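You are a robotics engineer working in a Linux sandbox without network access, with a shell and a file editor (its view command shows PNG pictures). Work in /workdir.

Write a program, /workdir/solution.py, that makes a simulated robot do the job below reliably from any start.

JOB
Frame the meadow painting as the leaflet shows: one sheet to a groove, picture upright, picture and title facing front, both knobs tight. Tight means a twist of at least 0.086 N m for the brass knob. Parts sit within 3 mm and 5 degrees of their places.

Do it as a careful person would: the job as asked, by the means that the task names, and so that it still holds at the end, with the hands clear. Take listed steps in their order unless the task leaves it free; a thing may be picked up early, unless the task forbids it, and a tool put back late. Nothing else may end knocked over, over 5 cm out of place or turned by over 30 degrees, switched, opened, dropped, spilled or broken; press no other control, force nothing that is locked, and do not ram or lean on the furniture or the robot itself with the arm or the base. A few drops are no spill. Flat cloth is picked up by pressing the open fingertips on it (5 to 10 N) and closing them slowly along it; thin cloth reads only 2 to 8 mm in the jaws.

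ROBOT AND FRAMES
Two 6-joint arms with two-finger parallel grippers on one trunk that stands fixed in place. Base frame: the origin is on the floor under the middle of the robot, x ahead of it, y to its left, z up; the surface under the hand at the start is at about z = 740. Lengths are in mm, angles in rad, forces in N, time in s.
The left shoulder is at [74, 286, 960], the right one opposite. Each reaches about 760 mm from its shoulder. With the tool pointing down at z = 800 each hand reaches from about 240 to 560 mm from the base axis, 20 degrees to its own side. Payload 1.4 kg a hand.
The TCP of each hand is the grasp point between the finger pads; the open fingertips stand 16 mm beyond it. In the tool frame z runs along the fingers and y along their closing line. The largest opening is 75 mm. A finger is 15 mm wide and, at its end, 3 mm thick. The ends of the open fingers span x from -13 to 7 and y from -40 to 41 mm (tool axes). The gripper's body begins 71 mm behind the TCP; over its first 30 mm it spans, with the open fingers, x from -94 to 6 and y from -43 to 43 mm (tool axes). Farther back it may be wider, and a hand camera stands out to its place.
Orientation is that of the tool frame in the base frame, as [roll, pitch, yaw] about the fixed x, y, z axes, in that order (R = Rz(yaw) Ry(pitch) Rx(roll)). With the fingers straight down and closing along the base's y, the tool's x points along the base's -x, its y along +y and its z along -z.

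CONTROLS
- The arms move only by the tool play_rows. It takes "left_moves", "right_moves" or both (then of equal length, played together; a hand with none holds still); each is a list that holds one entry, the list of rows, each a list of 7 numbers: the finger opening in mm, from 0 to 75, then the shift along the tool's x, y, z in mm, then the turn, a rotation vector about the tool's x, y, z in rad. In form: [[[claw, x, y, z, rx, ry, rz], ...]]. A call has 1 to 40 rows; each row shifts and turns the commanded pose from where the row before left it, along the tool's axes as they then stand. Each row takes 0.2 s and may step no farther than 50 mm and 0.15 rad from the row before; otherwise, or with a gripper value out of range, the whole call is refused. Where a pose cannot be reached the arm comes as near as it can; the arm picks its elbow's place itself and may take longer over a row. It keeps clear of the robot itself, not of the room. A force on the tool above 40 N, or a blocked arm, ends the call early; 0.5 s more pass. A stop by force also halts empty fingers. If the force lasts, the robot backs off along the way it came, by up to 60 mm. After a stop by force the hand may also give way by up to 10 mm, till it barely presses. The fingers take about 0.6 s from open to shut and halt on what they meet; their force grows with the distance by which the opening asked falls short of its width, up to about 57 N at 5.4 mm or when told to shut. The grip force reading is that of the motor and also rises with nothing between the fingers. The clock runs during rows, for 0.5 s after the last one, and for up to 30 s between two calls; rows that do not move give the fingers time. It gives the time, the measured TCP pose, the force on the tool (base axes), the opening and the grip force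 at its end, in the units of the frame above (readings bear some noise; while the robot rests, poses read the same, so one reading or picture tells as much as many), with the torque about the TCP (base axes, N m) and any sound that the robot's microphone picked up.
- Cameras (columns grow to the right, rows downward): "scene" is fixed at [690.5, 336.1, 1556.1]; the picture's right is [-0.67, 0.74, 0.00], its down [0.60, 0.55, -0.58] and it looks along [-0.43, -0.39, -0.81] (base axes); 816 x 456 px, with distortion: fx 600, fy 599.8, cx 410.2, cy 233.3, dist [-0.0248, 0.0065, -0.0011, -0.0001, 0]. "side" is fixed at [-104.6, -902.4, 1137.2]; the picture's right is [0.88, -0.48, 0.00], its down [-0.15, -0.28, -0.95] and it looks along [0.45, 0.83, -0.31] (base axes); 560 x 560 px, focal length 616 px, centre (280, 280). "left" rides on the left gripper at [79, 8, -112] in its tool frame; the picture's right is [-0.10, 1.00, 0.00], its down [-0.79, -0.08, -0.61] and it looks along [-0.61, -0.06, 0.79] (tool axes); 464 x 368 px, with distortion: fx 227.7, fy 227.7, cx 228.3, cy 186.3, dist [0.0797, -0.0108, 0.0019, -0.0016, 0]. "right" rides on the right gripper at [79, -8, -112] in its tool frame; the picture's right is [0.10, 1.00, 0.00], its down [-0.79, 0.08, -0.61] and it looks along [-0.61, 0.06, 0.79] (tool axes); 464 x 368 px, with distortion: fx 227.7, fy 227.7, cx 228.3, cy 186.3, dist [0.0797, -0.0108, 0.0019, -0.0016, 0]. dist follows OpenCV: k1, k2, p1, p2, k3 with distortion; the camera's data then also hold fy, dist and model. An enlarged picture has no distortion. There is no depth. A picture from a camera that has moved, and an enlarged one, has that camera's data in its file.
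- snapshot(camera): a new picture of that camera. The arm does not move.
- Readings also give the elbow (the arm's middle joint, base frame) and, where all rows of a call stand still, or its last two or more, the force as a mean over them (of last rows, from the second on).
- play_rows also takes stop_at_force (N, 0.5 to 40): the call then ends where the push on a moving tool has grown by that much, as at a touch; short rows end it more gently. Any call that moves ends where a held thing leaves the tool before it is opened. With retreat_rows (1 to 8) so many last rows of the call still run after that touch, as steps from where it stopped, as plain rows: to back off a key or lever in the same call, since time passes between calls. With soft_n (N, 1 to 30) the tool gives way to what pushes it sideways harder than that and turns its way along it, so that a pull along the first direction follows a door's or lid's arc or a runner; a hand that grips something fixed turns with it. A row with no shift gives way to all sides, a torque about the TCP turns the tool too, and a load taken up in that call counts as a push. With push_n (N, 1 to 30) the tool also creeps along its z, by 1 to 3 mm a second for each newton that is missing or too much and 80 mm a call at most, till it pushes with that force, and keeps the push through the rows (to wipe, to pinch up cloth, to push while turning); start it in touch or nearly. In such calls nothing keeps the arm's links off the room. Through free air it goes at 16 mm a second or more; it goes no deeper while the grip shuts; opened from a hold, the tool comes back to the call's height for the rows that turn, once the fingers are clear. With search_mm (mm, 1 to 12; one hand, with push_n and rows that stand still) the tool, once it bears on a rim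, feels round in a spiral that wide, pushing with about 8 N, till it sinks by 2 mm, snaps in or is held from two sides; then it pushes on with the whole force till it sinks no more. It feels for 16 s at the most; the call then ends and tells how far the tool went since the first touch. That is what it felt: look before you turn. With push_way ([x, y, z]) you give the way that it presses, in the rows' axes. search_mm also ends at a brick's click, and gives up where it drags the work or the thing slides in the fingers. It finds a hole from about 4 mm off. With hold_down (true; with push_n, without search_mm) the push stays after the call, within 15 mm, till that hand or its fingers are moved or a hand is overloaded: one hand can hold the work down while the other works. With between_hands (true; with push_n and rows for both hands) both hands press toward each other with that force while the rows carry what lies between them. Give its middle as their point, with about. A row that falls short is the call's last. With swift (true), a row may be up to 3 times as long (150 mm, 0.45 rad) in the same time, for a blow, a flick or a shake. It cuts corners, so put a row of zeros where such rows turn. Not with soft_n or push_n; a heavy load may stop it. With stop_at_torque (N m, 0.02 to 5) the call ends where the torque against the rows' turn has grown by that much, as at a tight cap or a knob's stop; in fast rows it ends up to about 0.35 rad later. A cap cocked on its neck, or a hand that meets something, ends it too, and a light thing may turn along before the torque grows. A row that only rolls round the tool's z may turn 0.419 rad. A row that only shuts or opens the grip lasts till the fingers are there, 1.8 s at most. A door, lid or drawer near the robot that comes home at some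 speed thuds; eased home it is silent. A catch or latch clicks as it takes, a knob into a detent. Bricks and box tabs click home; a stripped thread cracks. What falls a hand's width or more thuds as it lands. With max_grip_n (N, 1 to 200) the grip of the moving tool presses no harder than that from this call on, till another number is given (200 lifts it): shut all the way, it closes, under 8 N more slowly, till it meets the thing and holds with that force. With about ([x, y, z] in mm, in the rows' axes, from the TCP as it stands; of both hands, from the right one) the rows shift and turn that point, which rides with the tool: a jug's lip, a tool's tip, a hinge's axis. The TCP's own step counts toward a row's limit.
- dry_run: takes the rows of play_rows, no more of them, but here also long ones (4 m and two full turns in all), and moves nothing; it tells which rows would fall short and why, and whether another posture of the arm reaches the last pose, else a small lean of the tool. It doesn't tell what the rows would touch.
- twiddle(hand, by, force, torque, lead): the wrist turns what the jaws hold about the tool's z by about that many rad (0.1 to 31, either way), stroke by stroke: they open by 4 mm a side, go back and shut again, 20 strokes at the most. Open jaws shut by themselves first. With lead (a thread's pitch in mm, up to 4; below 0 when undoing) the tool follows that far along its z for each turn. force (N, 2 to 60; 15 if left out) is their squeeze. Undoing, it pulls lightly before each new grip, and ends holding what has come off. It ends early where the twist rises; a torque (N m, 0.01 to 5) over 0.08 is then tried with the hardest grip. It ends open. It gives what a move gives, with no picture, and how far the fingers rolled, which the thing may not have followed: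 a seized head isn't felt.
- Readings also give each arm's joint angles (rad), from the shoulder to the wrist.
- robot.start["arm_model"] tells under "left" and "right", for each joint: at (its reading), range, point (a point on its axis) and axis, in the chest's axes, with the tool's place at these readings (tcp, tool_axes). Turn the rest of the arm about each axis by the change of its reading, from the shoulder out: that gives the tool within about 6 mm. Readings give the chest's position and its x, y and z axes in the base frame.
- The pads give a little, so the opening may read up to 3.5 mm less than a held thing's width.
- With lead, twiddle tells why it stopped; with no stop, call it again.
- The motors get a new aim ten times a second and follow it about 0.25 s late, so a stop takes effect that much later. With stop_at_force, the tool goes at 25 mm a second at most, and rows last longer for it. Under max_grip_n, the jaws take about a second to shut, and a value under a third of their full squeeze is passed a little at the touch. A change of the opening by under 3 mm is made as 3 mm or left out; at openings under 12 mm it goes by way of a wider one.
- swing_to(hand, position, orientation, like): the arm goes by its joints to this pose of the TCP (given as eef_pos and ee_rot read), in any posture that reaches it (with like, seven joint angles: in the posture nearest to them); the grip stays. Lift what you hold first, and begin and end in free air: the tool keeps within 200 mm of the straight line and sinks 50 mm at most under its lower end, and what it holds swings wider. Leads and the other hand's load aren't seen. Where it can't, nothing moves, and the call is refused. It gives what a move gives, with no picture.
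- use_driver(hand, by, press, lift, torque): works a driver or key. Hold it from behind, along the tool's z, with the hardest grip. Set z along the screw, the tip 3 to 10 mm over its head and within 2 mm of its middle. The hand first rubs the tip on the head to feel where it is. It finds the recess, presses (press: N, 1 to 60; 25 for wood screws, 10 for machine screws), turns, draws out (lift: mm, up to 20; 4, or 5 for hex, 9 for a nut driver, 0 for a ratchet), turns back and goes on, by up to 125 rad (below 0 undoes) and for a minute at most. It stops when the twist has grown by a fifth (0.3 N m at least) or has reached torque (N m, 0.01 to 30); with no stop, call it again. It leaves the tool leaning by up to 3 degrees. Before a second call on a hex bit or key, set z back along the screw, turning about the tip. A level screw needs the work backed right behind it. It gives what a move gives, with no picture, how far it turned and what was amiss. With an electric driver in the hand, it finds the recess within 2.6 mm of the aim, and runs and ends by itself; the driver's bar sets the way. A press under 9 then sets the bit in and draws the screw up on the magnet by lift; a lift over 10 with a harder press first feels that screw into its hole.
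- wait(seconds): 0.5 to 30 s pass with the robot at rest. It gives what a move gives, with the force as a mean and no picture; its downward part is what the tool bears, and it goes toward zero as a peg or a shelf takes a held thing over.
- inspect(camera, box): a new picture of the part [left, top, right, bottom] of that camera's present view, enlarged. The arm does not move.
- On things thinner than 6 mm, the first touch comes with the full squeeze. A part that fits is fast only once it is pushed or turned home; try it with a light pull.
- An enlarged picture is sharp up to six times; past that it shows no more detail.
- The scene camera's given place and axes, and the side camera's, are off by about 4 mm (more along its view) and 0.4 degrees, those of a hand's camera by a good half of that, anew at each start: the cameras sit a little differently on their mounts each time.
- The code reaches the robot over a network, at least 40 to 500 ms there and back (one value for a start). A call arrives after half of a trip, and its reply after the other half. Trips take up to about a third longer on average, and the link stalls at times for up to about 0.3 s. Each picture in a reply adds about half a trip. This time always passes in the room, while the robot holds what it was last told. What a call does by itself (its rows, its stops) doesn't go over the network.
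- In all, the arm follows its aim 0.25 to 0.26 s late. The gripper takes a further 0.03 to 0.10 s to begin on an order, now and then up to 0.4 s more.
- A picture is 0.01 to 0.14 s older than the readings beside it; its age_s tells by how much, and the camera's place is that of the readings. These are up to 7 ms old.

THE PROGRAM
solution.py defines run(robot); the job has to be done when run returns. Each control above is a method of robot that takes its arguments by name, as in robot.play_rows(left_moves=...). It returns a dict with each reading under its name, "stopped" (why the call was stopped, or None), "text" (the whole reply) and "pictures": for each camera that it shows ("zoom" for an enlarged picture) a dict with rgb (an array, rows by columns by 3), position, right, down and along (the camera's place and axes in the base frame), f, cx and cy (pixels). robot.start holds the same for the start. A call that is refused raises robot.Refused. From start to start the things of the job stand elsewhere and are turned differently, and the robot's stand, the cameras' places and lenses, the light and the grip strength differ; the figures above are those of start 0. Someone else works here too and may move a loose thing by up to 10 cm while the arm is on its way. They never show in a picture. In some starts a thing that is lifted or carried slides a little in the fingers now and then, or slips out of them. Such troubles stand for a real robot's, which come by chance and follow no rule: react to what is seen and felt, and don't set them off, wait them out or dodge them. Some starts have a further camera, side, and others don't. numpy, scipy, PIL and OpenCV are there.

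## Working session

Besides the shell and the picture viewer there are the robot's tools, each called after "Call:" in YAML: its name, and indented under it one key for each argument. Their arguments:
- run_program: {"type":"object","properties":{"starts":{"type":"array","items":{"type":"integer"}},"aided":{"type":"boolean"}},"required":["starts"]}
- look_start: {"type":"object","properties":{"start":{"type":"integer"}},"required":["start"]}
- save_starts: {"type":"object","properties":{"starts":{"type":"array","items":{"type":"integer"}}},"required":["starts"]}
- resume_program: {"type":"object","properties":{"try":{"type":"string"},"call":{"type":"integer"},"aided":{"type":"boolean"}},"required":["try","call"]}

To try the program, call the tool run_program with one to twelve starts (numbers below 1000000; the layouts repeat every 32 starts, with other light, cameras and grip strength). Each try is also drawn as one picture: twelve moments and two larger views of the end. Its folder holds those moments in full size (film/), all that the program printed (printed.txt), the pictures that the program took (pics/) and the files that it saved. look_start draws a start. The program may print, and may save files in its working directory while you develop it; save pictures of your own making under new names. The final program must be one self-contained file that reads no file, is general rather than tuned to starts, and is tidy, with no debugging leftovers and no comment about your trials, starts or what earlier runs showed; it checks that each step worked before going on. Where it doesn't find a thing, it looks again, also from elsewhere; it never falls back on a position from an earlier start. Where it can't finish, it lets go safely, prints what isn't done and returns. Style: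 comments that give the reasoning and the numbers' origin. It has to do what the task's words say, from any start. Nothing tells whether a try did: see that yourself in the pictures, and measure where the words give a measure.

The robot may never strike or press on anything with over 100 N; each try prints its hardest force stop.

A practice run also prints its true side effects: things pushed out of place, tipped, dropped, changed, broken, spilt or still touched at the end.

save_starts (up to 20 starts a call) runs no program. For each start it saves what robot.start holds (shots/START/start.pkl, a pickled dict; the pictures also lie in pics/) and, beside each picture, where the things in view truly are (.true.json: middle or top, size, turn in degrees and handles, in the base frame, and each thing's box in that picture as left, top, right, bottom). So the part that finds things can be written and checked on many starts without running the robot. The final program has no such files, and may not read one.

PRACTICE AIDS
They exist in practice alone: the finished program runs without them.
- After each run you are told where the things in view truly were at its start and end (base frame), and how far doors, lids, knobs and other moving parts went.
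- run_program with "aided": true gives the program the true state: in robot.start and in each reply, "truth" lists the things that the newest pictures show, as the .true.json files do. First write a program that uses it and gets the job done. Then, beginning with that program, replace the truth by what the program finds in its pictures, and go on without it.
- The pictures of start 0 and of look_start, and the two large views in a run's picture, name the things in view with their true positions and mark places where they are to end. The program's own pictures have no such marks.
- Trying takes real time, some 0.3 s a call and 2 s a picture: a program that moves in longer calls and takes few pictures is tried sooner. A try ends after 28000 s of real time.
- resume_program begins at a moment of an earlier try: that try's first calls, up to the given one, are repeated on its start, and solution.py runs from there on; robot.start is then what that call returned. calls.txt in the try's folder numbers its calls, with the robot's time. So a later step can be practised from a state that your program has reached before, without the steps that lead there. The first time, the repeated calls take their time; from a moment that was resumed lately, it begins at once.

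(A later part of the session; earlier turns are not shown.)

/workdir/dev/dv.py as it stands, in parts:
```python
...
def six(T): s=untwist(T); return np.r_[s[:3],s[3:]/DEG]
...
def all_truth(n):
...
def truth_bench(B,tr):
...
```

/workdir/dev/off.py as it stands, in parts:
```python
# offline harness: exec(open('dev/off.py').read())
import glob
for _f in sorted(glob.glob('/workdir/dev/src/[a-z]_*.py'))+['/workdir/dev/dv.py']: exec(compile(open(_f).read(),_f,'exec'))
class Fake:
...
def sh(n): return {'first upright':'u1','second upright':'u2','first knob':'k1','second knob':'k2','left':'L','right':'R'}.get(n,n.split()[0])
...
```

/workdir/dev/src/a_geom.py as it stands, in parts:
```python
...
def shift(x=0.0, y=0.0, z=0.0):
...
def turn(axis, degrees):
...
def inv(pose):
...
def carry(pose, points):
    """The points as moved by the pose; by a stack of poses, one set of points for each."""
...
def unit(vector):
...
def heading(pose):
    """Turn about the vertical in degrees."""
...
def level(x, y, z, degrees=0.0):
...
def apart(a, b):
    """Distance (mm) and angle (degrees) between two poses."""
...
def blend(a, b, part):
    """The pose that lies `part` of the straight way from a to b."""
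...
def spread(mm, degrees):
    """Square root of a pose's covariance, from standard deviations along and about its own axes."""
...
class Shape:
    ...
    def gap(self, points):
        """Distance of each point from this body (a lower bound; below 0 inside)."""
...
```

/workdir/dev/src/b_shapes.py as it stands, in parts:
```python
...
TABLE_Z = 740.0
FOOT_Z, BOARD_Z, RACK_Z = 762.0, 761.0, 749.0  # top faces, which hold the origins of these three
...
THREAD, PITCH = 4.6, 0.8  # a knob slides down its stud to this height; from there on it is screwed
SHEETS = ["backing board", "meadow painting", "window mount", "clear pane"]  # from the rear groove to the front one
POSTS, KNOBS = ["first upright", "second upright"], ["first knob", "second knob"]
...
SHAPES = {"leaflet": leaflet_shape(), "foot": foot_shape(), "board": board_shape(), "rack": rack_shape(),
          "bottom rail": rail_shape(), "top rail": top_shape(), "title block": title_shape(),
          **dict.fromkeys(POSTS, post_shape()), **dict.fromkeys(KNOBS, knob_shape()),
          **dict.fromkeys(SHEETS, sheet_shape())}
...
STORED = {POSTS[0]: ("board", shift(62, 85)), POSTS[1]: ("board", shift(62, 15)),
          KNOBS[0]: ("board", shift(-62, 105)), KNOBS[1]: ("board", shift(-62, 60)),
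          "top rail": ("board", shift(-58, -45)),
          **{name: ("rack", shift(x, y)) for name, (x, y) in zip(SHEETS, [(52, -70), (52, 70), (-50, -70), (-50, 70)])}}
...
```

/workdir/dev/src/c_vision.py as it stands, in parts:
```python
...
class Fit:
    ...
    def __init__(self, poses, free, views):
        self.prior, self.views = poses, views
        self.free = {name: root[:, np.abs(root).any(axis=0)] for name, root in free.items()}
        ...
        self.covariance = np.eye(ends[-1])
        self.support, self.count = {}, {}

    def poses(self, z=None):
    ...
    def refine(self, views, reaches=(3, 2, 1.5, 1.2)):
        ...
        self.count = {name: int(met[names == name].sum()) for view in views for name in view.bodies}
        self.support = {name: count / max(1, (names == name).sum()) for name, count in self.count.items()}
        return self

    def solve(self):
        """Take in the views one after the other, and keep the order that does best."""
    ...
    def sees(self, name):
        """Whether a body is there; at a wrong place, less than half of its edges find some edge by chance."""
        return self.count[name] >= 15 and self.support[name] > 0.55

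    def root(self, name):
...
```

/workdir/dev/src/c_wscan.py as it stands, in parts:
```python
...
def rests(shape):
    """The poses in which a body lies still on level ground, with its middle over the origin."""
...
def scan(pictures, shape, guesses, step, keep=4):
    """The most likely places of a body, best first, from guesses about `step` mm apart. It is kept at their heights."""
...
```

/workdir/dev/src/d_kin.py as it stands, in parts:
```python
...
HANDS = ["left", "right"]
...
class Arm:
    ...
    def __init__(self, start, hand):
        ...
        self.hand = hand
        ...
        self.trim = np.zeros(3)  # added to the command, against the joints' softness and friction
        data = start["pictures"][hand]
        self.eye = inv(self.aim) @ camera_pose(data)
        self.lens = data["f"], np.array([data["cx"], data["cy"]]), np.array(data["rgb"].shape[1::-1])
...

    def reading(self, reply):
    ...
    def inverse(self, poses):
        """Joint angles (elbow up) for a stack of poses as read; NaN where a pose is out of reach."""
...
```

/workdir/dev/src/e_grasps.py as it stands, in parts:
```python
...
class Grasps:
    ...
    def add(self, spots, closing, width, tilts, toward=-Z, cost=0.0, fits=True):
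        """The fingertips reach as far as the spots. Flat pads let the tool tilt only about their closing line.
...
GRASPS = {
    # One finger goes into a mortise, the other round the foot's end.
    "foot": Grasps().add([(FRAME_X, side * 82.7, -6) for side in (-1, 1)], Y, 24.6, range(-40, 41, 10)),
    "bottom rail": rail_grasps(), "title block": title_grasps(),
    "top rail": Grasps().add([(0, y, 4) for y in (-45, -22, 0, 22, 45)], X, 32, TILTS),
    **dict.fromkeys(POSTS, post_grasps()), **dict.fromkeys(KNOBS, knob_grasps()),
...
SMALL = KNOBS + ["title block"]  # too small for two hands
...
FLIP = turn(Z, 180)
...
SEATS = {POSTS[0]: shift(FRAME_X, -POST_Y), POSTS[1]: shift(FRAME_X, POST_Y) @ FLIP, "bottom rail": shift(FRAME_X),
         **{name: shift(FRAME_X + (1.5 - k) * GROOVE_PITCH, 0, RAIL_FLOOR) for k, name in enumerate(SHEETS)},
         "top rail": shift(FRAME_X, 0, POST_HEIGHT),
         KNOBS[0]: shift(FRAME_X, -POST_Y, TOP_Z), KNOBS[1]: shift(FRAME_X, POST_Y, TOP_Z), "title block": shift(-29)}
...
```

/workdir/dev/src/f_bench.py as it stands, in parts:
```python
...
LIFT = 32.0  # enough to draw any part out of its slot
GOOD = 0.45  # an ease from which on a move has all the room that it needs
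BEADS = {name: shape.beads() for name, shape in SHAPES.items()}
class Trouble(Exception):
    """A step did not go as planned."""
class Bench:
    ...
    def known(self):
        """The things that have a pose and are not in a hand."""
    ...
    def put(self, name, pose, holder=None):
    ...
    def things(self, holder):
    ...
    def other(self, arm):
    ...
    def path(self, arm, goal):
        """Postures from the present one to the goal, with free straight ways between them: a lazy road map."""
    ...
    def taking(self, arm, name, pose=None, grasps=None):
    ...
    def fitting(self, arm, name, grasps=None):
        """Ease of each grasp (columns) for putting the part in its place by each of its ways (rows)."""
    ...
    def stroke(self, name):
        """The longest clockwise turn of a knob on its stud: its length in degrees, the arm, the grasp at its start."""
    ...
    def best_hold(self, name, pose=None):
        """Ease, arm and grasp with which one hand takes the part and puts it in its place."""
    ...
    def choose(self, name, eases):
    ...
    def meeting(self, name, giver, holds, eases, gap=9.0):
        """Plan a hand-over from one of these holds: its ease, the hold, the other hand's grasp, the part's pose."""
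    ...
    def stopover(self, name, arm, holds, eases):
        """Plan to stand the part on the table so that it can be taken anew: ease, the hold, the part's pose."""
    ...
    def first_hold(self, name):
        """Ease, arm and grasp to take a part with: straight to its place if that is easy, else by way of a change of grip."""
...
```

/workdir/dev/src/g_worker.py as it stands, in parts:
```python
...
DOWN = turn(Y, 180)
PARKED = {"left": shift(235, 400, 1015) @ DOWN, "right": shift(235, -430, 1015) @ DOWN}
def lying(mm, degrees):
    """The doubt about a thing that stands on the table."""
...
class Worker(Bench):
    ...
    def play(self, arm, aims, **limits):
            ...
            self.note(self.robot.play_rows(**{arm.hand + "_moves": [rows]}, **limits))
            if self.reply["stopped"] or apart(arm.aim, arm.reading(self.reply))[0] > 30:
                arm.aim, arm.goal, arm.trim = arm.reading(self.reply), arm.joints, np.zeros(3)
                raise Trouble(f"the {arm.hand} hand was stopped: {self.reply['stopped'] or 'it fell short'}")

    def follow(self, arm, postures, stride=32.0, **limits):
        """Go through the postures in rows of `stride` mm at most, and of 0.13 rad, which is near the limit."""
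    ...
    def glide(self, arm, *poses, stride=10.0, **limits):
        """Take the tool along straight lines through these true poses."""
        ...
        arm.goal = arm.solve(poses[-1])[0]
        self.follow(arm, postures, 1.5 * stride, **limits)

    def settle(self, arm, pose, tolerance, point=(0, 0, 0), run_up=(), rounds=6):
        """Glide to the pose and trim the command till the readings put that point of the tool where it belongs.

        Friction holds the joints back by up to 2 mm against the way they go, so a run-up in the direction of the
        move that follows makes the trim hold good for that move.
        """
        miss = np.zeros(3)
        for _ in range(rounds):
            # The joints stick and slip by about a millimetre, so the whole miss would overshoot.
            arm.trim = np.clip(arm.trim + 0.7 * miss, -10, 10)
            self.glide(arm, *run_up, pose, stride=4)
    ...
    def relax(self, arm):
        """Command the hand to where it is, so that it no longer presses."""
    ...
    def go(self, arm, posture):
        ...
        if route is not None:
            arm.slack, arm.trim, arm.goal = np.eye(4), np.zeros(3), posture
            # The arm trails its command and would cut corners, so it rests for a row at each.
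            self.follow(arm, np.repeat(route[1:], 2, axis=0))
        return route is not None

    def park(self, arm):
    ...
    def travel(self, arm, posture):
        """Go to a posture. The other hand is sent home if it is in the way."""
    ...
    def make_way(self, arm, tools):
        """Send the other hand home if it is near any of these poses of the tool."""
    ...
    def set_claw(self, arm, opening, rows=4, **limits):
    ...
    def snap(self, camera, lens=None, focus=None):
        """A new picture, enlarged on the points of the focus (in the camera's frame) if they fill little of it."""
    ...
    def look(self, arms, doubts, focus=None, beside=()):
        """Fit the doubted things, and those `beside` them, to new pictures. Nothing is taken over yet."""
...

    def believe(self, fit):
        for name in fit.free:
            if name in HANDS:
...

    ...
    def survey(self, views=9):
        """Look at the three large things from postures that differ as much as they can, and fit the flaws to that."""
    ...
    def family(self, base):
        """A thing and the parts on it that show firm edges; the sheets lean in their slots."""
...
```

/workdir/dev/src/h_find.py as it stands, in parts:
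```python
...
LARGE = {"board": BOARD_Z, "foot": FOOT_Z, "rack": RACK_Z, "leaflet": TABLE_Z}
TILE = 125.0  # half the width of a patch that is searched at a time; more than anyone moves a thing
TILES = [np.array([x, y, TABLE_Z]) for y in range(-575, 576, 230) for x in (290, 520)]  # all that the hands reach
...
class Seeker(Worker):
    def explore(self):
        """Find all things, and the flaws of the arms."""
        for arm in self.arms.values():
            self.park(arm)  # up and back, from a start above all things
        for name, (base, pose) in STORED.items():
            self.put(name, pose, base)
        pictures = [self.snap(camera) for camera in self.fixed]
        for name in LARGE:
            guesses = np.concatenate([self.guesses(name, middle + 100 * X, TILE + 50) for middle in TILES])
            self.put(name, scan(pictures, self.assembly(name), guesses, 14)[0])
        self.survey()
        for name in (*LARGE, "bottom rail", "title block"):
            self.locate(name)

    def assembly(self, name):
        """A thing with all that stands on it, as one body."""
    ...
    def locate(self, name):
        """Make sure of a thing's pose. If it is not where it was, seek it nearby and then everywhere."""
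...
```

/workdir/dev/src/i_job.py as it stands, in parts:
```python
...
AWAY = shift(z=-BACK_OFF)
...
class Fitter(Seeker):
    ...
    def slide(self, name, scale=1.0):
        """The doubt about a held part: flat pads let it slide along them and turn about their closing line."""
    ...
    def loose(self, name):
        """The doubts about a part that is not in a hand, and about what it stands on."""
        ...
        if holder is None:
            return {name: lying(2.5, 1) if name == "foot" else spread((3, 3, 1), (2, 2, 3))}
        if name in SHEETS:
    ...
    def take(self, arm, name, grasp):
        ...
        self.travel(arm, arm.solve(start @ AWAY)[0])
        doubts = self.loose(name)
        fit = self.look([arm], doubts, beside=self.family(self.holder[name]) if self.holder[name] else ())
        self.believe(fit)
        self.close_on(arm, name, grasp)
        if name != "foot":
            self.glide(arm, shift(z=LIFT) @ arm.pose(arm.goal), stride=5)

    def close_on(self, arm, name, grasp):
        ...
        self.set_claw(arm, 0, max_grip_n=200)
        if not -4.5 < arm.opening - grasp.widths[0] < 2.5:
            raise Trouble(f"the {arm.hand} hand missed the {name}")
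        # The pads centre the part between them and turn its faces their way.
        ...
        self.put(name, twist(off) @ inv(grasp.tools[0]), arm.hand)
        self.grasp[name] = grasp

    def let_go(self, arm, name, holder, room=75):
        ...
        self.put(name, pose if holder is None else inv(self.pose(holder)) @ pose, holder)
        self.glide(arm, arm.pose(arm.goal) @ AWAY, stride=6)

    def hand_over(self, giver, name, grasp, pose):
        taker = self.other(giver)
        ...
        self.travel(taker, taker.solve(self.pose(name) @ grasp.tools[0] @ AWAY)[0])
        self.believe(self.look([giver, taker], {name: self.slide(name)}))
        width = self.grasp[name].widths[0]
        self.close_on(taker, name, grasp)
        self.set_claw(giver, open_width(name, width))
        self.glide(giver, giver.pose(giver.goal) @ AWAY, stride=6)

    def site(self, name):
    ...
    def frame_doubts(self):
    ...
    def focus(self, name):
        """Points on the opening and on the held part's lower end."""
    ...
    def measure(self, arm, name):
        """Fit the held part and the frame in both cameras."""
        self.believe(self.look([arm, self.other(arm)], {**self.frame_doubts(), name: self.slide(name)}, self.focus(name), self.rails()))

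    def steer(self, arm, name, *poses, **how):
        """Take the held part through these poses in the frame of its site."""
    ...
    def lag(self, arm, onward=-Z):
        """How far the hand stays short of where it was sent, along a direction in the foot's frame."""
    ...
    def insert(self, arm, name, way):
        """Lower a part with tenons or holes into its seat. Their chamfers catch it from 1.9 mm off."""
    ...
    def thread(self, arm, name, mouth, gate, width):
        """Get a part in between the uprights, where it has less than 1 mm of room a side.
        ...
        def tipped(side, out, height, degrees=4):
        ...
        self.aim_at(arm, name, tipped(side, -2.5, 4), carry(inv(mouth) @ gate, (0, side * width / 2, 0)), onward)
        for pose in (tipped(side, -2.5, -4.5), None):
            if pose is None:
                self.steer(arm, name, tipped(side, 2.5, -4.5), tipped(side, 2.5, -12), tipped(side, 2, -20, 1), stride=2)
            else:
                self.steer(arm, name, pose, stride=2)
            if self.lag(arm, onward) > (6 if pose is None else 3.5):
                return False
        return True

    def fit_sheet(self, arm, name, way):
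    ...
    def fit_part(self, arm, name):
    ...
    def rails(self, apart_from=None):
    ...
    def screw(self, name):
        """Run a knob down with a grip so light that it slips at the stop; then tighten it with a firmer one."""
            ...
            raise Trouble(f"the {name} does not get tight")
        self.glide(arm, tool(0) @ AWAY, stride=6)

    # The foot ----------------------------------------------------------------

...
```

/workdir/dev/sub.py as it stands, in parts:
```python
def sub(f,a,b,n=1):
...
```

View /workdir/m0.png

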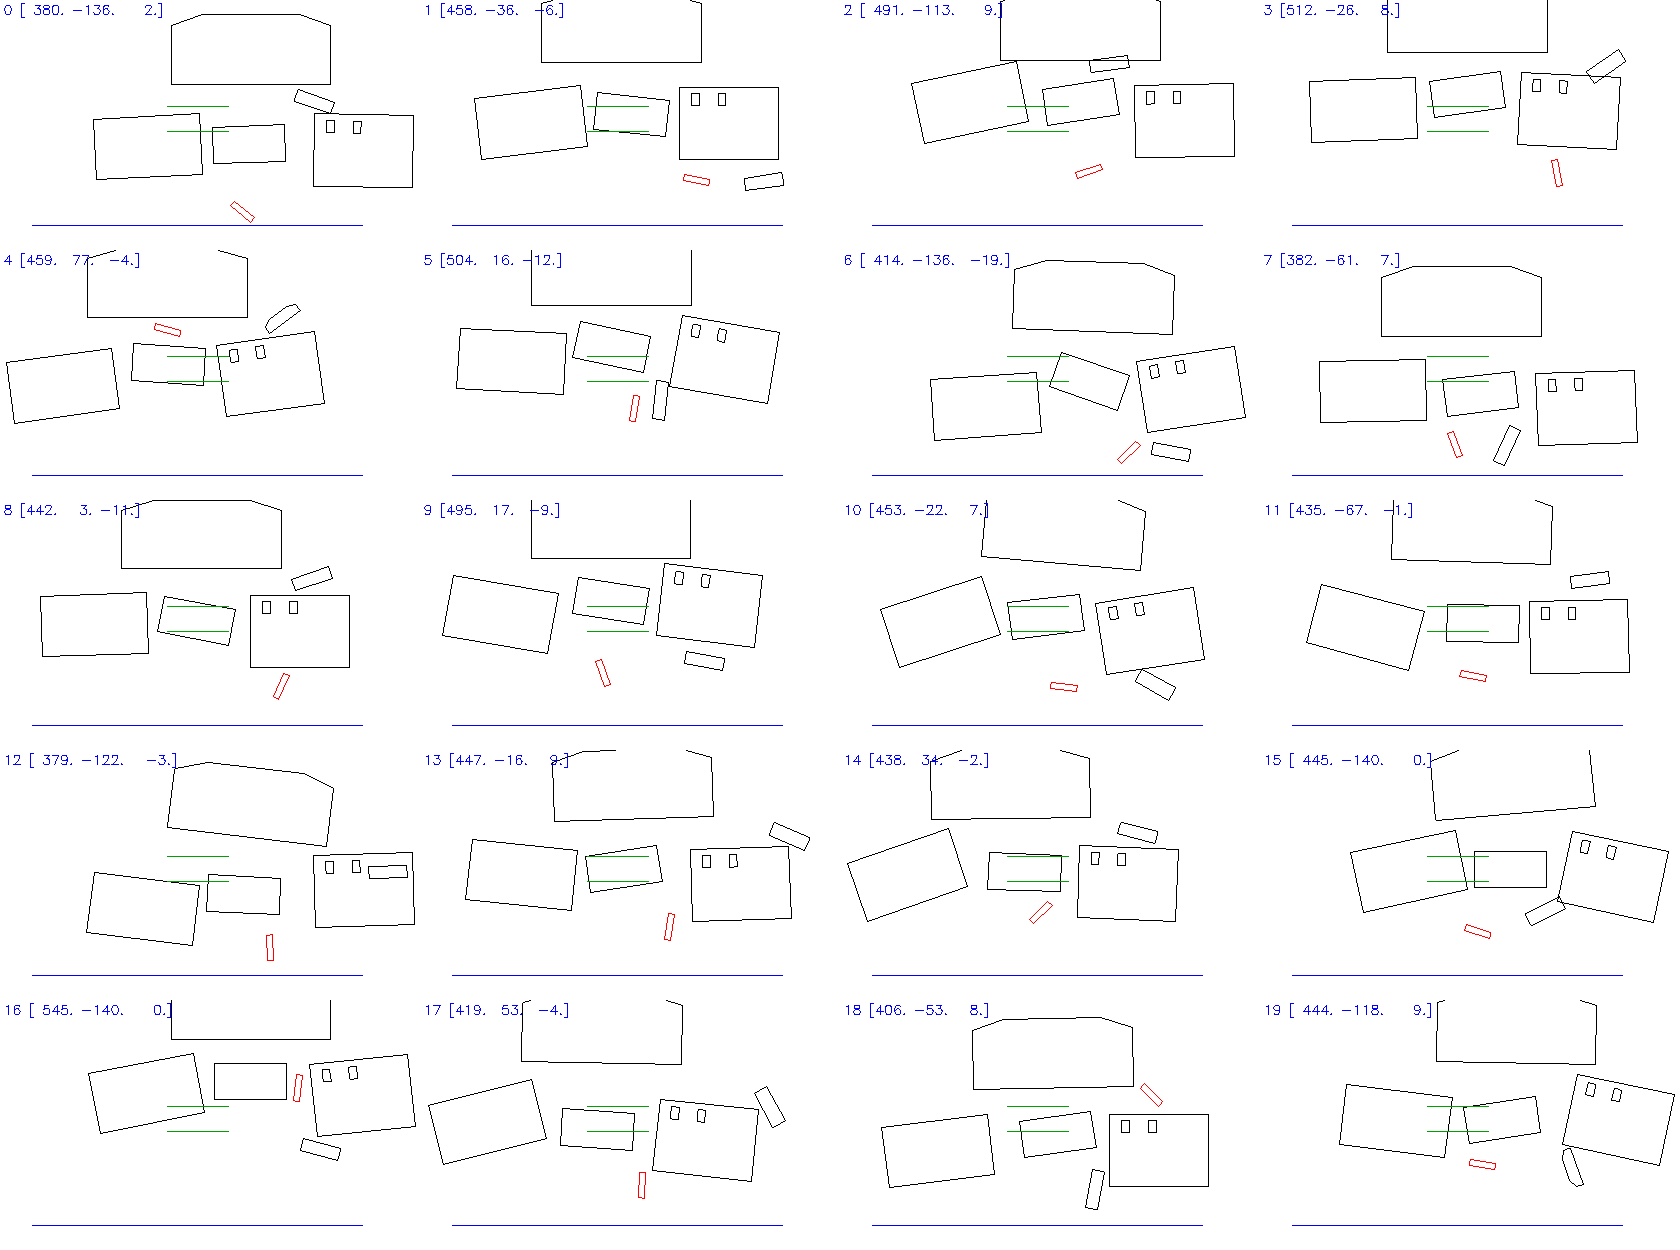

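```bash
cd /workdir; python - <<'E'
import sys;sys.path.insert(0,'/workdir/dev')
from sub import sub
sub('c_vision.py','''        """Whether a body is there; at a wrong place, less than half of its edges find some edge by chance."""
        return self.count[name] >= 15 and self.support[name] > 0.55
''','''        """Whether a body is there. Where it is not, up to four in ten of its points find some edge by chance."""
        return self.count[name] >= 15 and self.support[name] > 0.5

    def misses(self, name):
        """Whether a body should show and does not."""
        return self.total[name] >= 15 and self.support[name] < 0.45
''')
sub('c_vision.py','''        self.support = {name: count / max(1, (names == name).sum()) for name, count in self.count.items()}
''','''        self.total = {name: int((names == name).sum()) for name in self.count}
        self.support = {name: count / max(1, self.total[name]) for name, count in self.count.items()}
''')
sub('c_vision.py','''self.support, self.count = {}, {}''','''self.count, self.total, self.support = {}, {}, {}  # edge points of each body: found, sought, their ratio''')
sub('d_kin.py','''        data = start["pictures"][hand]
''','''        self.trail = []  # the poses by which the hand came from free air to where it is
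        data = start["pictures"][hand]
''')
sub('g_worker.py','''            if self.reply["stopped"] or apart(arm.aim, arm.reading(self.reply))[0] > 30:
                arm.aim, arm.goal, arm.trim = arm.reading(self.reply), arm.joints, np.zeros(3)
                raise Trouble(f"the {arm.hand} hand was stopped: {self.reply['stopped'] or 'it fell short'}")
''','''            stopped = self.reply["stopped"] or apart(arm.aim, arm.reading(self.reply))[0] > 30 and "it fell short"
            if stopped:
                arm.aim, arm.goal, arm.trim = arm.reading(self.reply), arm.joints, np.zeros(3)
            for each in self.arms.values():
                for name in self.things(each.hand):
                    if each.claw == 0 and not self.grips(each, self.grasp[name]):
                        self.put(name, shift(*self.pose(name)[:2, 3], TABLE_Z) @ rests(SHAPES[name])[0])
                        self.lost.add(name)
                        raise Trouble(f"the {name} slipped out of the {each.hand} hand")
            if stopped:
                raise Trouble(f"the {arm.hand} hand was stopped: {stopped}")

    def grips(self, arm, grasp):
        """Whether the opening suits this grasp. The pads give by up to 3.5 mm, on a sheet by 1 mm."""
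        return max(grasp.widths[0] - 4.5, 0.5) < self.reply[arm.hand + "_gripper_width"] < grasp.widths[0] + 2.5
''')
sub('g_worker.py','''        self.follow(arm, postures, 1.5 * stride, **limits)
''','''        self.follow(arm, postures, 1.5 * stride, **limits)
        for pose in poses:
            loop = [k for k, old in enumerate(arm.trail) if max(apart(old, pose)) < 2]
            arm.trail = arm.trail[:loop[0] + 1] if loop else arm.trail + [pose]

    def retreat(self, arm):
        """Back out by the way that the hand came in."""
        if arm.claw == 0 and arm.opening > 0 and not self.things(arm.hand):
            self.set_claw(arm, min(arm.opening + 8, 75))
        trail, arm.trail, arm.goal, arm.trim = arm.trail[::-1], [], arm.joints, np.zeros(3)
        self.glide(arm, arm.pose(), *trail, stride=5)
''')
sub('g_worker.py','''            arm.slack, arm.trim, arm.goal = np.eye(4), np.zeros(3), posture
''','''            arm.slack, arm.trim, arm.goal, arm.trail = np.eye(4), np.zeros(3), posture, []
''')
sub('g_worker.py','''            self.follow(arm, np.repeat(route[1:], 2, axis=0))
''','''            self.follow(arm, np.repeat(route[1:], 2, axis=0))
            arm.trail = [arm.pose(posture)]
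''')
sub('g_worker.py','''    def believe(self, fit):
''','''    def believe(self, fit, *needed):
        """Take over the fitted poses, unless one of the needed things is not there."""
        for name in needed:
            if fit.misses(name):
                raise Trouble(f"the {name} is not where it should be")
''')
sub('h_find.py','''        for arm in self.arms.values():
            self.park(arm)  # up and back, from a start above all things
        for name, (base, pose) in STORED.items():
            self.put(name, pose, base)
        pictures = [self.snap(camera) for camera in self.fixed]
        for name in LARGE:
            guesses = np.concatenate([self.guesses(name, middle + 100 * X, TILE + 50) for middle in TILES])
            self.put(name, scan(pictures, self.assembly(name), guesses, 14)[0])
        self.survey()
''','''        for name, (base, pose) in STORED.items():
            self.put(name, pose, base)
        for _ in range(2):  # first to get the hands out of the way, then with a free view
            pictures = [self.snap(camera) for camera in self.fixed]
            for name in LARGE:
                guesses = np.concatenate([self.guesses(name, middle + 60 * X, TILE) for middle in TILES])
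                self.put(name, scan(pictures, self.assembly(name), guesses, 14)[0].astype(float))
            for arm in self.arms.values():
                self.park(arm)
        self.survey()
''')
sub('i_job.py','''        doubts = self.loose(name)
        fit = self.look([arm], doubts, beside=self.family(self.holder[name]) if self.holder[name] else ())
        self.believe(fit)
        self.close_on(arm, name, grasp)
        if name != "foot":
            self.glide(arm, shift(z=LIFT) @ arm.pose(arm.goal), stride=5)
''','''        doubts, holder, beads = self.loose(name), self.holder[name], carry(self.pose(name), BEADS[name])
        fit = self.look([arm], doubts, np.r_[beads + 25, beads - 25], self.family(holder) if holder else ())
        self.believe(fit, *doubts)
        self.close_on(arm, name, grasp)
        if name != "foot":
            arm.trail = [shift(z=LIFT) @ arm.pose(arm.goal)]
            self.glide(arm, *arm.trail, stride=5)
''')
sub('i_job.py','''        if not -4.5 < arm.opening - grasp.widths[0] < 2.5:
''','''        if not self.grips(arm, grasp):
''')
sub('i_job.py','''        self.grasp[name] = grasp
''','''        self.grasp[name], arm.trail = grasp, []
''')
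sub('i_job.py','''holder)
        self.glide(arm, arm.pose(arm.goal) @ AWAY, stride=6)
''','''holder)
        self.back_off(arm)

    def back_off(self, arm):
        arm.trail = [arm.pose(arm.goal) @ AWAY]
        self.glide(arm, *arm.trail, stride=6)
''')
sub('i_job.py','''        self.glide(giver, giver.pose(giver.goal) @ AWAY, stride=6)
''','''        self.back_off(giver)
''')
sub('i_job.py','''        self.glide(arm, tool(0) @ AWAY, stride=6)
''','''        self.back_off(arm)
''')
sub('i_job.py','''{name: self.slide(name)}))
        width''','''{name: self.slide(name)}), name)
        width''')
sub('i_job.py','''spread((3, 3, 1), (2, 2, 3))}''','''spread(2, 2)}''')
sub('i_job.py','''        self.believe(self.look([arm, self.other(arm)], {**self.frame_doubts(), name: self.slide(name)}, self.focus(name), self.rails()))
''','''        doubts = {**self.frame_doubts(), name: self.slide(name)}
        self.believe(self.look([arm, self.other(arm)], doubts, self.focus(name), self.rails()), "foot", name)
''')
sub('i_job.py','''        for pose in (tipped(side, -2.5, -4.5), None):
            if pose is None:
                self.steer(arm, name, tipped(side, 2.5, -4.5), tipped(side, 2.5, -12), tipped(side, 2, -20, 1), stride=2)
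            else:
                self.steer(arm, name, pose, stride=2)
            if self.lag(arm, onward) > (6 if pose is None else 3.5):
                return False
        return True
''','''        self.steer(arm, name, tipped(side, -2.5, -4.5), stride=2)
        if self.lag(arm, onward) > 3.5:
            return False
        self.steer(arm, name, tipped(side, 2.5, -4.5), tipped(side, 2.5, -12), tipped(side, 2, -20, 1), stride=2)
        return self.lag(arm, onward) < 6
''')
s=open('/workdir/dev/src/i_job.py').read()
a=s.index('    # The foot ------')
s=s[:a]+'''    # Making ready ------------------------------------------------------------

    def foot_goal(self):
        """The place nearest to the handiest one that the foot can slide to, clear of all things."""
        foot, others = self.pose("foot"), [name for name in self.known() if self.holder[name] is None and name != "foot"]

        def room(poses):
            beads = carry(poses, BEADS["foot"])
            return np.array([SHAPES[name].gap(carry(inv(self.pose(name)), beads)).min(axis=-1) for name in others])

        goals = [level(x, foot[1, 3] + y, FOOT_Z, angle)
                 for x in range(380, 560, 10) for y in range(-40, 41, 10) for angle in range(-12, 13, 4)]
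        need = np.minimum(room(foot[None]) - 1, 14)  # it ends up to 6 mm from where it is sent
        for goal in sorted(goals, key=lambda goal: unhandy(goal) + apart(goal, foot)[0] / 200):
            if (room(np.array([blend(foot, goal, part) for part in (1, 0.8, 0.6, 0.4, 0.2)])) > need).all():
                return goal
        return foot

    def draw_foot(self):
        """Slide the foot to a handier place, lifted just enough to take most of its weight."""
        goal = self.foot_goal()
        if unhandy(self.pose("foot")) < max(unhandy(goal) + 0.5, 1):
            return
        way = [shift(z=2) @ blend(self.pose("foot"), goal, part) for part in (0, 0.25, 0.5, 0.75, 1)]
        ease, arm, grasp = self.choose("foot", {arm: np.minimum(self.taking(arm, "foot"), self.ease(arm, "foot", way, GRASPS["foot"]))
                                                for arm in self.arms.values()})
        if ease <= 0:
            return
        self.take(arm, "foot", grasp)
        hold = inv(self.poses["foot"])
        # Under the foot's weight the hand sags by about 6 mm, and friction holds it back by about as much.
        beyond = shift(*5 * unit(goal[:3, 3] - self.pose("foot")[:3, 3])) @ goal @ hold
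        self.glide(arm, shift(z=10) @ arm.pose(arm.goal), shift(z=10) @ beyond, beyond, stride=4)
        self.leave_foot(arm)
        self.believe(self.look([arm], {"foot": lying(3, 2)}), "foot")

    def leave_foot(self, arm):
        self.relax(arm)
        self.let_go(arm, "foot", None)
        self.put("foot", level(*self.pose("foot")[:2, 3], FOOT_Z, heading(self.pose("foot"))))

    def finished(self, name):
        """The bench as it will be when it is this part's turn."""
        later = copy.copy(self)
        later.poses, later.holder = dict(self.poses), dict(self.holder)
        for part in itertools.takewhile(name.__ne__, SEATS):
            later.put(part, SEATS[part], "foot")
        return later

    def set_down(self, arm, name, pose):
        tool = pose @ inv(self.poses[name])
        self.make_way(arm, [shift(z=LIFT) @ tool, tool, tool @ AWAY])
        self.travel(arm, arm.solve(shift(z=LIFT) @ tool)[0])
        self.believe(self.look([arm], {name: self.slide(name)}), name)
        tool = pose @ inv(self.poses[name])
        self.settle(arm, shift(z=5) @ tool, 1)
        self.glide(arm, shift(z=-1.5) @ tool, stride=2)
        self.let_go(arm, name, None)
        self.put(name, pose)

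    # The whole job -----------------------------------------------------------

    def seated(self, name):
        """Whether a part was last seen in its place; a knob may still be at the top of its thread."""
        if self.holder[name] != "foot" or name in self.lost:
            return False
        if name in KNOBS:
            return np.linalg.norm(self.poses[name][:3, 3] - SEATS[name][:3, 3]) < THREAD + 2
        far, angle = np.min([apart(self.poses[name], way) for way in (SEATS[name], SEATS[name] @ FLIP)[:1 + name.endswith("rail")]], axis=0)
        return far < (6 if name in SHEETS + ["top rail"] else 2.5) and angle < 4

    def bring(self, name):
        """Get a part into its place, changing the grip on the way as often as it takes."""
        for _ in range(8):
            if self.seated(name):
                return self.screw(name) if name in KNOBS else None
            if self.holder[name] not in HANDS:
                ease, arm, grasp = self.first_hold(name)
                if ease <= 0:
                    raise Trouble(f"there is no way to take the {name}")
                self.take(arm, name, grasp)
            else:
                self.pass_on(self.arms[self.holder[name]], name)
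        raise Trouble(f"the {name} does not stay in its place")

    def pass_on(self, arm, name):
        """Fit a held part if that is easy from this hold, else hand it over or set it down."""
        hold = self.hold(name)
        direct = self.fitting(arm, name, hold).max()
        if direct < GOOD - 0.15 and name not in SMALL:
            ease, _, grasp, pose = self.meeting(name, arm, hold, np.ones(1), gap=4)
            if ease > max(direct, 0):
                return self.hand_over(arm, name, grasp, pose)
        if direct < GOOD - 0.15 and name not in POSTS + SHEETS:
            ease, _, pose = self.stopover(name, arm, hold, np.ones(1))
            if ease > max(direct, 0):
                return self.set_down(arm, name, pose)
        if direct < -0.15:
            raise Trouble(f"there is no way to fit the {name}")
        return self.fit_part(arm, name)

    def recover(self, name):
        """After a mishap: get the hands clear, and make sure of all that this part's step rests on."""
        for arm in self.arms.values():
            if self.holder["foot"] == arm.hand:
                self.leave_foot(arm)
            for held in self.things(arm.hand):
                if arm.claw > 0:
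                    self.let_go(arm, held, None)
            self.retreat(arm)
        holder = self.holder[name]
        for thing in dict.fromkeys(["foot", holder, name]):
            if thing in SHAPES and self.holder[thing] not in HANDS and (thing not in SHEETS or thing in self.lost):
                self.locate(thing)

    def persist(self, name, step, tries=6):
        for left in range(tries - 1, -1, -1):
            try:
                if left < tries - 1:
                    self.recover(name)
                return step()
            except Trouble as trouble:
                print(f"Trouble: {trouble}.")
                if not left:
                    raise

    def work(self):
        self.explore()
        self.persist("foot", self.draw_foot)
        for name in SEATS:
            self.persist(name, functools.partial(self.bring, name))


def unhandy(foot):
    """How far a pose of the foot is from where both hands reach all of the frame; up to 1 is good enough."""
    x, y = foot[:2, 3]
    return max((432 - x) / 14, (x - 432) / 30) + max(abs(y) - 60, 0) / 150 + abs(heading(foot)) / 14
'''
open('/workdir/dev/src/i_job.py','w').write(s)
E
cat > dev/t13.py <<'E'
exec(open('dev/off.py').read())
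for n in map(int,sys.argv[1:]):
    R=Fake(n);T=all_truth(n);W=truth_bench(Fitter(R),T);W.lost.clear();t=time.time()
    if not any('leaf' in x['name'] for x in T): W.put('leaflet',W.pose('foot')@shift(145))
    for a in W.arms.values(): a.joints=a.inverse(PARKED[a.hand])[0]
    g=W.foot_goal();go=not unhandy(W.pose('foot'))<max(unhandy(g)+.5,1);o=[f"{n} {six(W.pose('foot'))[[0,1,5]].round()}->{six(g)[[0,1,5]].round() if go else ''}"]
    if go: W.put('foot',g)
    for name in SEATS:
        B=W.finished(name);d=B.best_hold(name)[0];e=d if d>=GOOD else B.first_hold(name)[0]
        o.append(f"{sh(name)[:2]}{'*'*int(d<GOOD and e>d)}{e:.1f}" if e<.45 or d<GOOD else '.')
        if name in KNOBS: B.put(name,SEATS[name],'foot');o.append(str(B.stroke(name)[0]))
    print(*o,f'{time.time()-t:.0f}s',flush=True)
E
python dev/t13.py $(seq 0 9) > /tmp/a & python dev/t13.py $(seq 10 19) > /tmp/b; wait; cat /tmp/a /tmp/b
```

```text
0 [ 380. -136.    2.]->[ 430. -126.    0.] . . . ba*0.6 . . . . . 170 . 140 ti*1.0 3s
1 [458. -36.  -6.]->[430. -36.   0.] . . . . . wi*1.0 . . . 140 . 130 ti*1.0 3s
2 [ 491. -113.    9.]->[430. -93.   0.] . . bo-1.0 ba*0.7 . . . . . 160 . 130 ti*0.7 3s
3 [512. -26.   8.]->[430. -26.   0.] . u2-0.4 . . me*0.5 wi*1.0 . . . 140 . 130 ti*0.7 4s
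4 [459.  77.  -4.]->[430.  57.   0.] . u2*0.6 bo*0.5 ba*1.0 me*0.8 . . . . 130 . 150 ti-0.6 4s
5 [504.  16. -12.]->[440.  16.   0.] . u2*1.0 . . me*0.0 . . . . 140 . 140 . 5s
6 [ 414. -136.  -19.]->[ 430. -116.    0.] . . . ba*0.8 . . . . . 160 . 140 . 3s
7 [382. -61.   7.]->[430. -51.   0.] . . bo*0.5 ba*1.0 . . . . . 150 . 130 ti*1.0 5s
8 [442.   3. -11.]->[430.   3.   0.] . u2*0.6 . . me*0.8 . . . . 140 . 140 ti*1.0 3s
9 [495.  17.  -9.]->[430.  17.   0.] . u2*1.0 . ba*0.7 me*0.1 . . . . 140 . 140 . 4s
10 [453. -22.   7.]->[430. -22.   0.] . . bo*0.5 ba*0.7 . wi*1.0 . . . 140 . 130 ti*1.0 4s
11 [435. -67.  -1.]-> . . . ba*1.0 . . . . . 150 . 130 ti*1.0 3s
12 [ 379. -122.   -3.]->[ 430. -122.    0.] . . . . . . . . . 160 . 140 . 2s
13 [447. -16.   9.]->[430. -16.   0.] . . bo*0.2 ba*1.0 . . . . . 140 . 140 . 5s
14 [438.  34.  -2.]-> . u2*1.0 . ba*1.0 . wi*1.0 . . . 140 . 150 . 4s
15 [ 445. -140.    0.]-> . . . . . wi*1.0 . . . 150 . 140 ti*0.7 5s
16 [ 545. -140.    0.]->[ 430. -130.    0.] . u2*1.0 . ba*0.6 . . . . . 170 . 140 . 3s
17 [419.  53.  -4.]->[430.  53.   0.] . u2*0.6 bo*0.5 ba*1.0 me*0.7 wi*1.0 . . . 130 . 150 . 4s
18 [406. -53.   8.]->[430. -53.   0.] . . bo*0.5 . . . . . . 150 . 130 ti*1.0 4s
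19 [ 444. -118.    9.]->[430. -98.   0.] . u2*0.9 bo*0.2 ba*1.0 . . . . . 160 . 130 ti*0.6 7s
```

```bash
cd /workdir; cat >> dev/off.py <<'E'
LEAF={2:(153,10,-12),3:(115,-27,-19),5:(140,52,3),9:(151,4,10),16:(147,14,3)}
def planned(n):
    R=Fake(n);T=all_truth(n);W=truth_bench(Fitter(R),T);R.W=W;W.lost.clear()
    if n in LEAF: x,y,a=LEAF[n];W.put('leaflet',W.pose('foot')@level(x,y,TABLE_Z-FOOT_Z,a))
    for a in W.arms.values(): a.joints=a.goal=a.inverse(PARKED[a.hand])[0];a.aim=PARKED[a.hand]
    g=W.foot_goal()
    if not unhandy(W.pose('foot'))<max(unhandy(g)+.5,1): W.put('foot',g)
    return W
E
cat > dev/t23.py <<'E'
exec(open('dev/off.py').read())
for n,name in((5,'meadow painting'),(9,'meadow painting'),(3,'second upright'),(13,'bottom rail'),(19,'bottom rail'),(2,'bottom rail'),(4,'title block')):
    B=planned(n).finished(name);print(n,name,six(B.pose(name)).round());G=GRASPS[name]
    for a in B.arms.values():
        t=B.taking(a,name);f=B.fitting(a,name).max(0);o=np.argsort(-t)[:4]
        print('  ',a.hand,'take n>0',(t>0).sum(),[(six(G.tools[k]).round().astype(int).tolist(),round(t[k],2)) for k in o if t[k]>0],'fit n>.3',(f>.3).sum())
        if t.max()>0 and name not in SMALL: print('     meeting',[round(B.meeting(name,a,G,t,g)[0],2) for g in(9,6,4)])
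E
python dev/t23.py
```

```text
5 meadow painting [523. 346. 749.   0.   0.  -3.]
   left take n>0 73 [([0, 19, 151, -110, -110, -30], np.float64(1.0)), ([0, 18, 150, -104, -104, -38], np.float64(1.0)), ([0, 21, 151, -116, -116, -21], np.float64(1.0)), ([0, -1, 151, -116, -116, -21], np.float64(1.0))] fit n>.3 17
     meeting [np.float64(0.19), np.float64(0.19), np.float64(0.19)]
   right take n>0 0 [] fit n>.3 15
9 meadow painting [522. 368. 749.   0.   0. -10.]
   left take n>0 80 [([0, -46, 150, -104, -104, -38], np.float64(1.0)), ([0, -45, 151, -110, -110, -30], np.float64(1.0)), ([0, -48, 149, -98, -98, -45], np.float64(1.0)), ([0, -49, 147, -91, -91, -52], np.float64(1.0))] fit n>.3 17
     meeting [np.float64(0.22), np.float64(0.22), np.float64(0.22)]
   right take n>0 0 [] fit n>.3 16
3 second upright [ 531. -281.  761.    0.    0.   -3.]
   left take n>0 0 [] fit n>.3 21
   right take n>0 30 [([-8, 3, 146, 0, 130, 0], np.float64(1.0)), ([-9, 3, 144, 0, 120, 0], np.float64(1.0)), ([-6, 3, 148, 0, 150, 0], np.float64(1.0)), ([-7, 3, 147, 0, 140, 0], np.float64(1.0))] fit n>.3 16
     meeting [-1, np.float64(1.0), np.float64(1.0)]
13 bottom rail [ 526. -450.  750.    8.   38.  -23.]
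   left take n>0 0 [] fit n>.3 2
   right take n>0 13 [([-20, -39, 10, 76, 58, 58], np.float64(1.0)), ([-19, -41, 10, 69, 69, 69], np.float64(1.0)), ([-20, -43, 10, 62, 80, 80], np.float64(1.0)), ([-20, -47, 10, -76, 58, -58], np.float64(1.0))] fit n>.3 12
     meeting [np.float64(0.35), np.float64(0.35), np.float64(0.35)]
19 bottom rail [ 316. -295.  756.   55.   77.  -55.]
   left take n>0 0 [] fit n>.3 2
   right take n>0 7 [([-20, -43, 10, -62, 80, -80], np.float64(1.0)), ([-19, -45, 10, -69, 69, -69], np.float64(1.0)), ([-20, 37, 10, -81, 47, -47], np.float64(1.0)), ([-20, 39, 10, -76, 58, -58], np.float64(0.81))] fit n>.3 12
     meeting [np.float64(0.36), np.float64(0.36), np.float64(0.36)]
2 bottom rail [ 592. -189.  750.    0.    0.    7.]
   left take n>0 0 [] fit n>.3 12
   right take n>0 0 [] fit n>.3 12
4 title block [549.  79. 748.   0.   0. -15.]
   left take n>0 0 [] fit n>.3 3
   right take n>0 0 [] fit n>.3 3
```

```bash
cd /workdir; cat > dev/t24.py <<'E'
exec(open('dev/off.py').read())
W=planned(2);a=W.arms['right'];print(a.range.T)
for z in(770,800,850,900):
  for tilt in(0,10,20,30):
    rs=[r for r in range(300,760,5) if a.room(a.solve(shift(60+r,-300,z)@turn(Y,-tilt)@DOWN))[0]>0.03]
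    print(z,tilt,max(rs),a.solve(shift(60+max(rs),-300,z)@turn(Y,-tilt)@DOWN)[0],end=' | ')
  print()
G=GRASPS['bottom rail'];P=W.pose('bottom rail')
J=a.solve(P@G.tools);print(np.sort(a.room(J))[::-1][:8],np.sort(W.taking(a,'bottom rail'))[::-1][:5])
for r in(-20,-10,10,20):
    Q=P@shift(z=10)@turn(Y,r)@shift(z=-10);print(r,np.sort(W.taking(a,'bottom rail',Q))[::-1][:5],np.sort(W.finished('bottom rail').taking(a,'bottom rail',Q))[::-1][:5])
E
python dev/t24.py
```

```text
[[-2.58 -1.54  0.03 -1.54  0.03 -2.06]
 [ 3.02  2.06  3.05  1.54  3.11  2.06]]
770 0 490 [0.   1.3  0.61 1.2  1.57 0.  ] | 770 10 535 [0.   1.32 0.54 1.07 1.57 0.  ] | 770 20 575 [0.   1.3  0.61 0.85 1.57 0.  ] | 770 30 620 [0.   1.35 0.54 0.69 1.57 0.  ] | 
800 0 490 [0.   1.28 0.52 1.31 1.57 0.  ] | 800 10 530 [0.   1.25 0.56 1.11 1.57 0.  ] | 800 20 570 [0.   1.23 0.63 0.9  1.57 0.  ] | 800 30 615 [0.   1.27 0.58 0.72 1.57 0.  ] | 
850 0 475 [0.   1.13 0.62 1.36 1.57 0.  ] | 850 10 520 [0.   1.16 0.54 1.23 1.57 0.  ] | 850 20 560 [0.   1.13 0.62 1.01 1.57 0.  ] | 850 30 605 [0.   1.16 0.59 0.82 1.57 0.  ] | 
900 0 460 [0.   1.04 0.6  1.47 1.57 0.  ] | 900 10 500 [0.   1.02 0.62 1.29 1.57 0.  ] | 900 20 545 [0.   1.04 0.59 1.12 1.57 0.  ] | 900 30 590 [0.   1.06 0.6  0.92 1.57 0.  ] | 
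[ 0.1   0.08  0.08  0.06 -0.01 -0.06 -0.07 -0.07] [-0.07 -0.15 -0.54 -0.61 -0.97]
-20 [1. 1. 1. 1. 1.] [1. 1. 1. 1. 1.]
-10 [1. 1. 1. 1. 1.] [1. 1. 1. 1. 1.]
10 [-0.21 -0.5  -0.56 -0.62 -0.63] [-0.21 -0.5  -0.56 -0.62 -0.63]
20 [-0.64 -4.01 -5.15 -5.15 -5.15] [-0.64 -5.15 -5.15 -5.15 -5.15]
```

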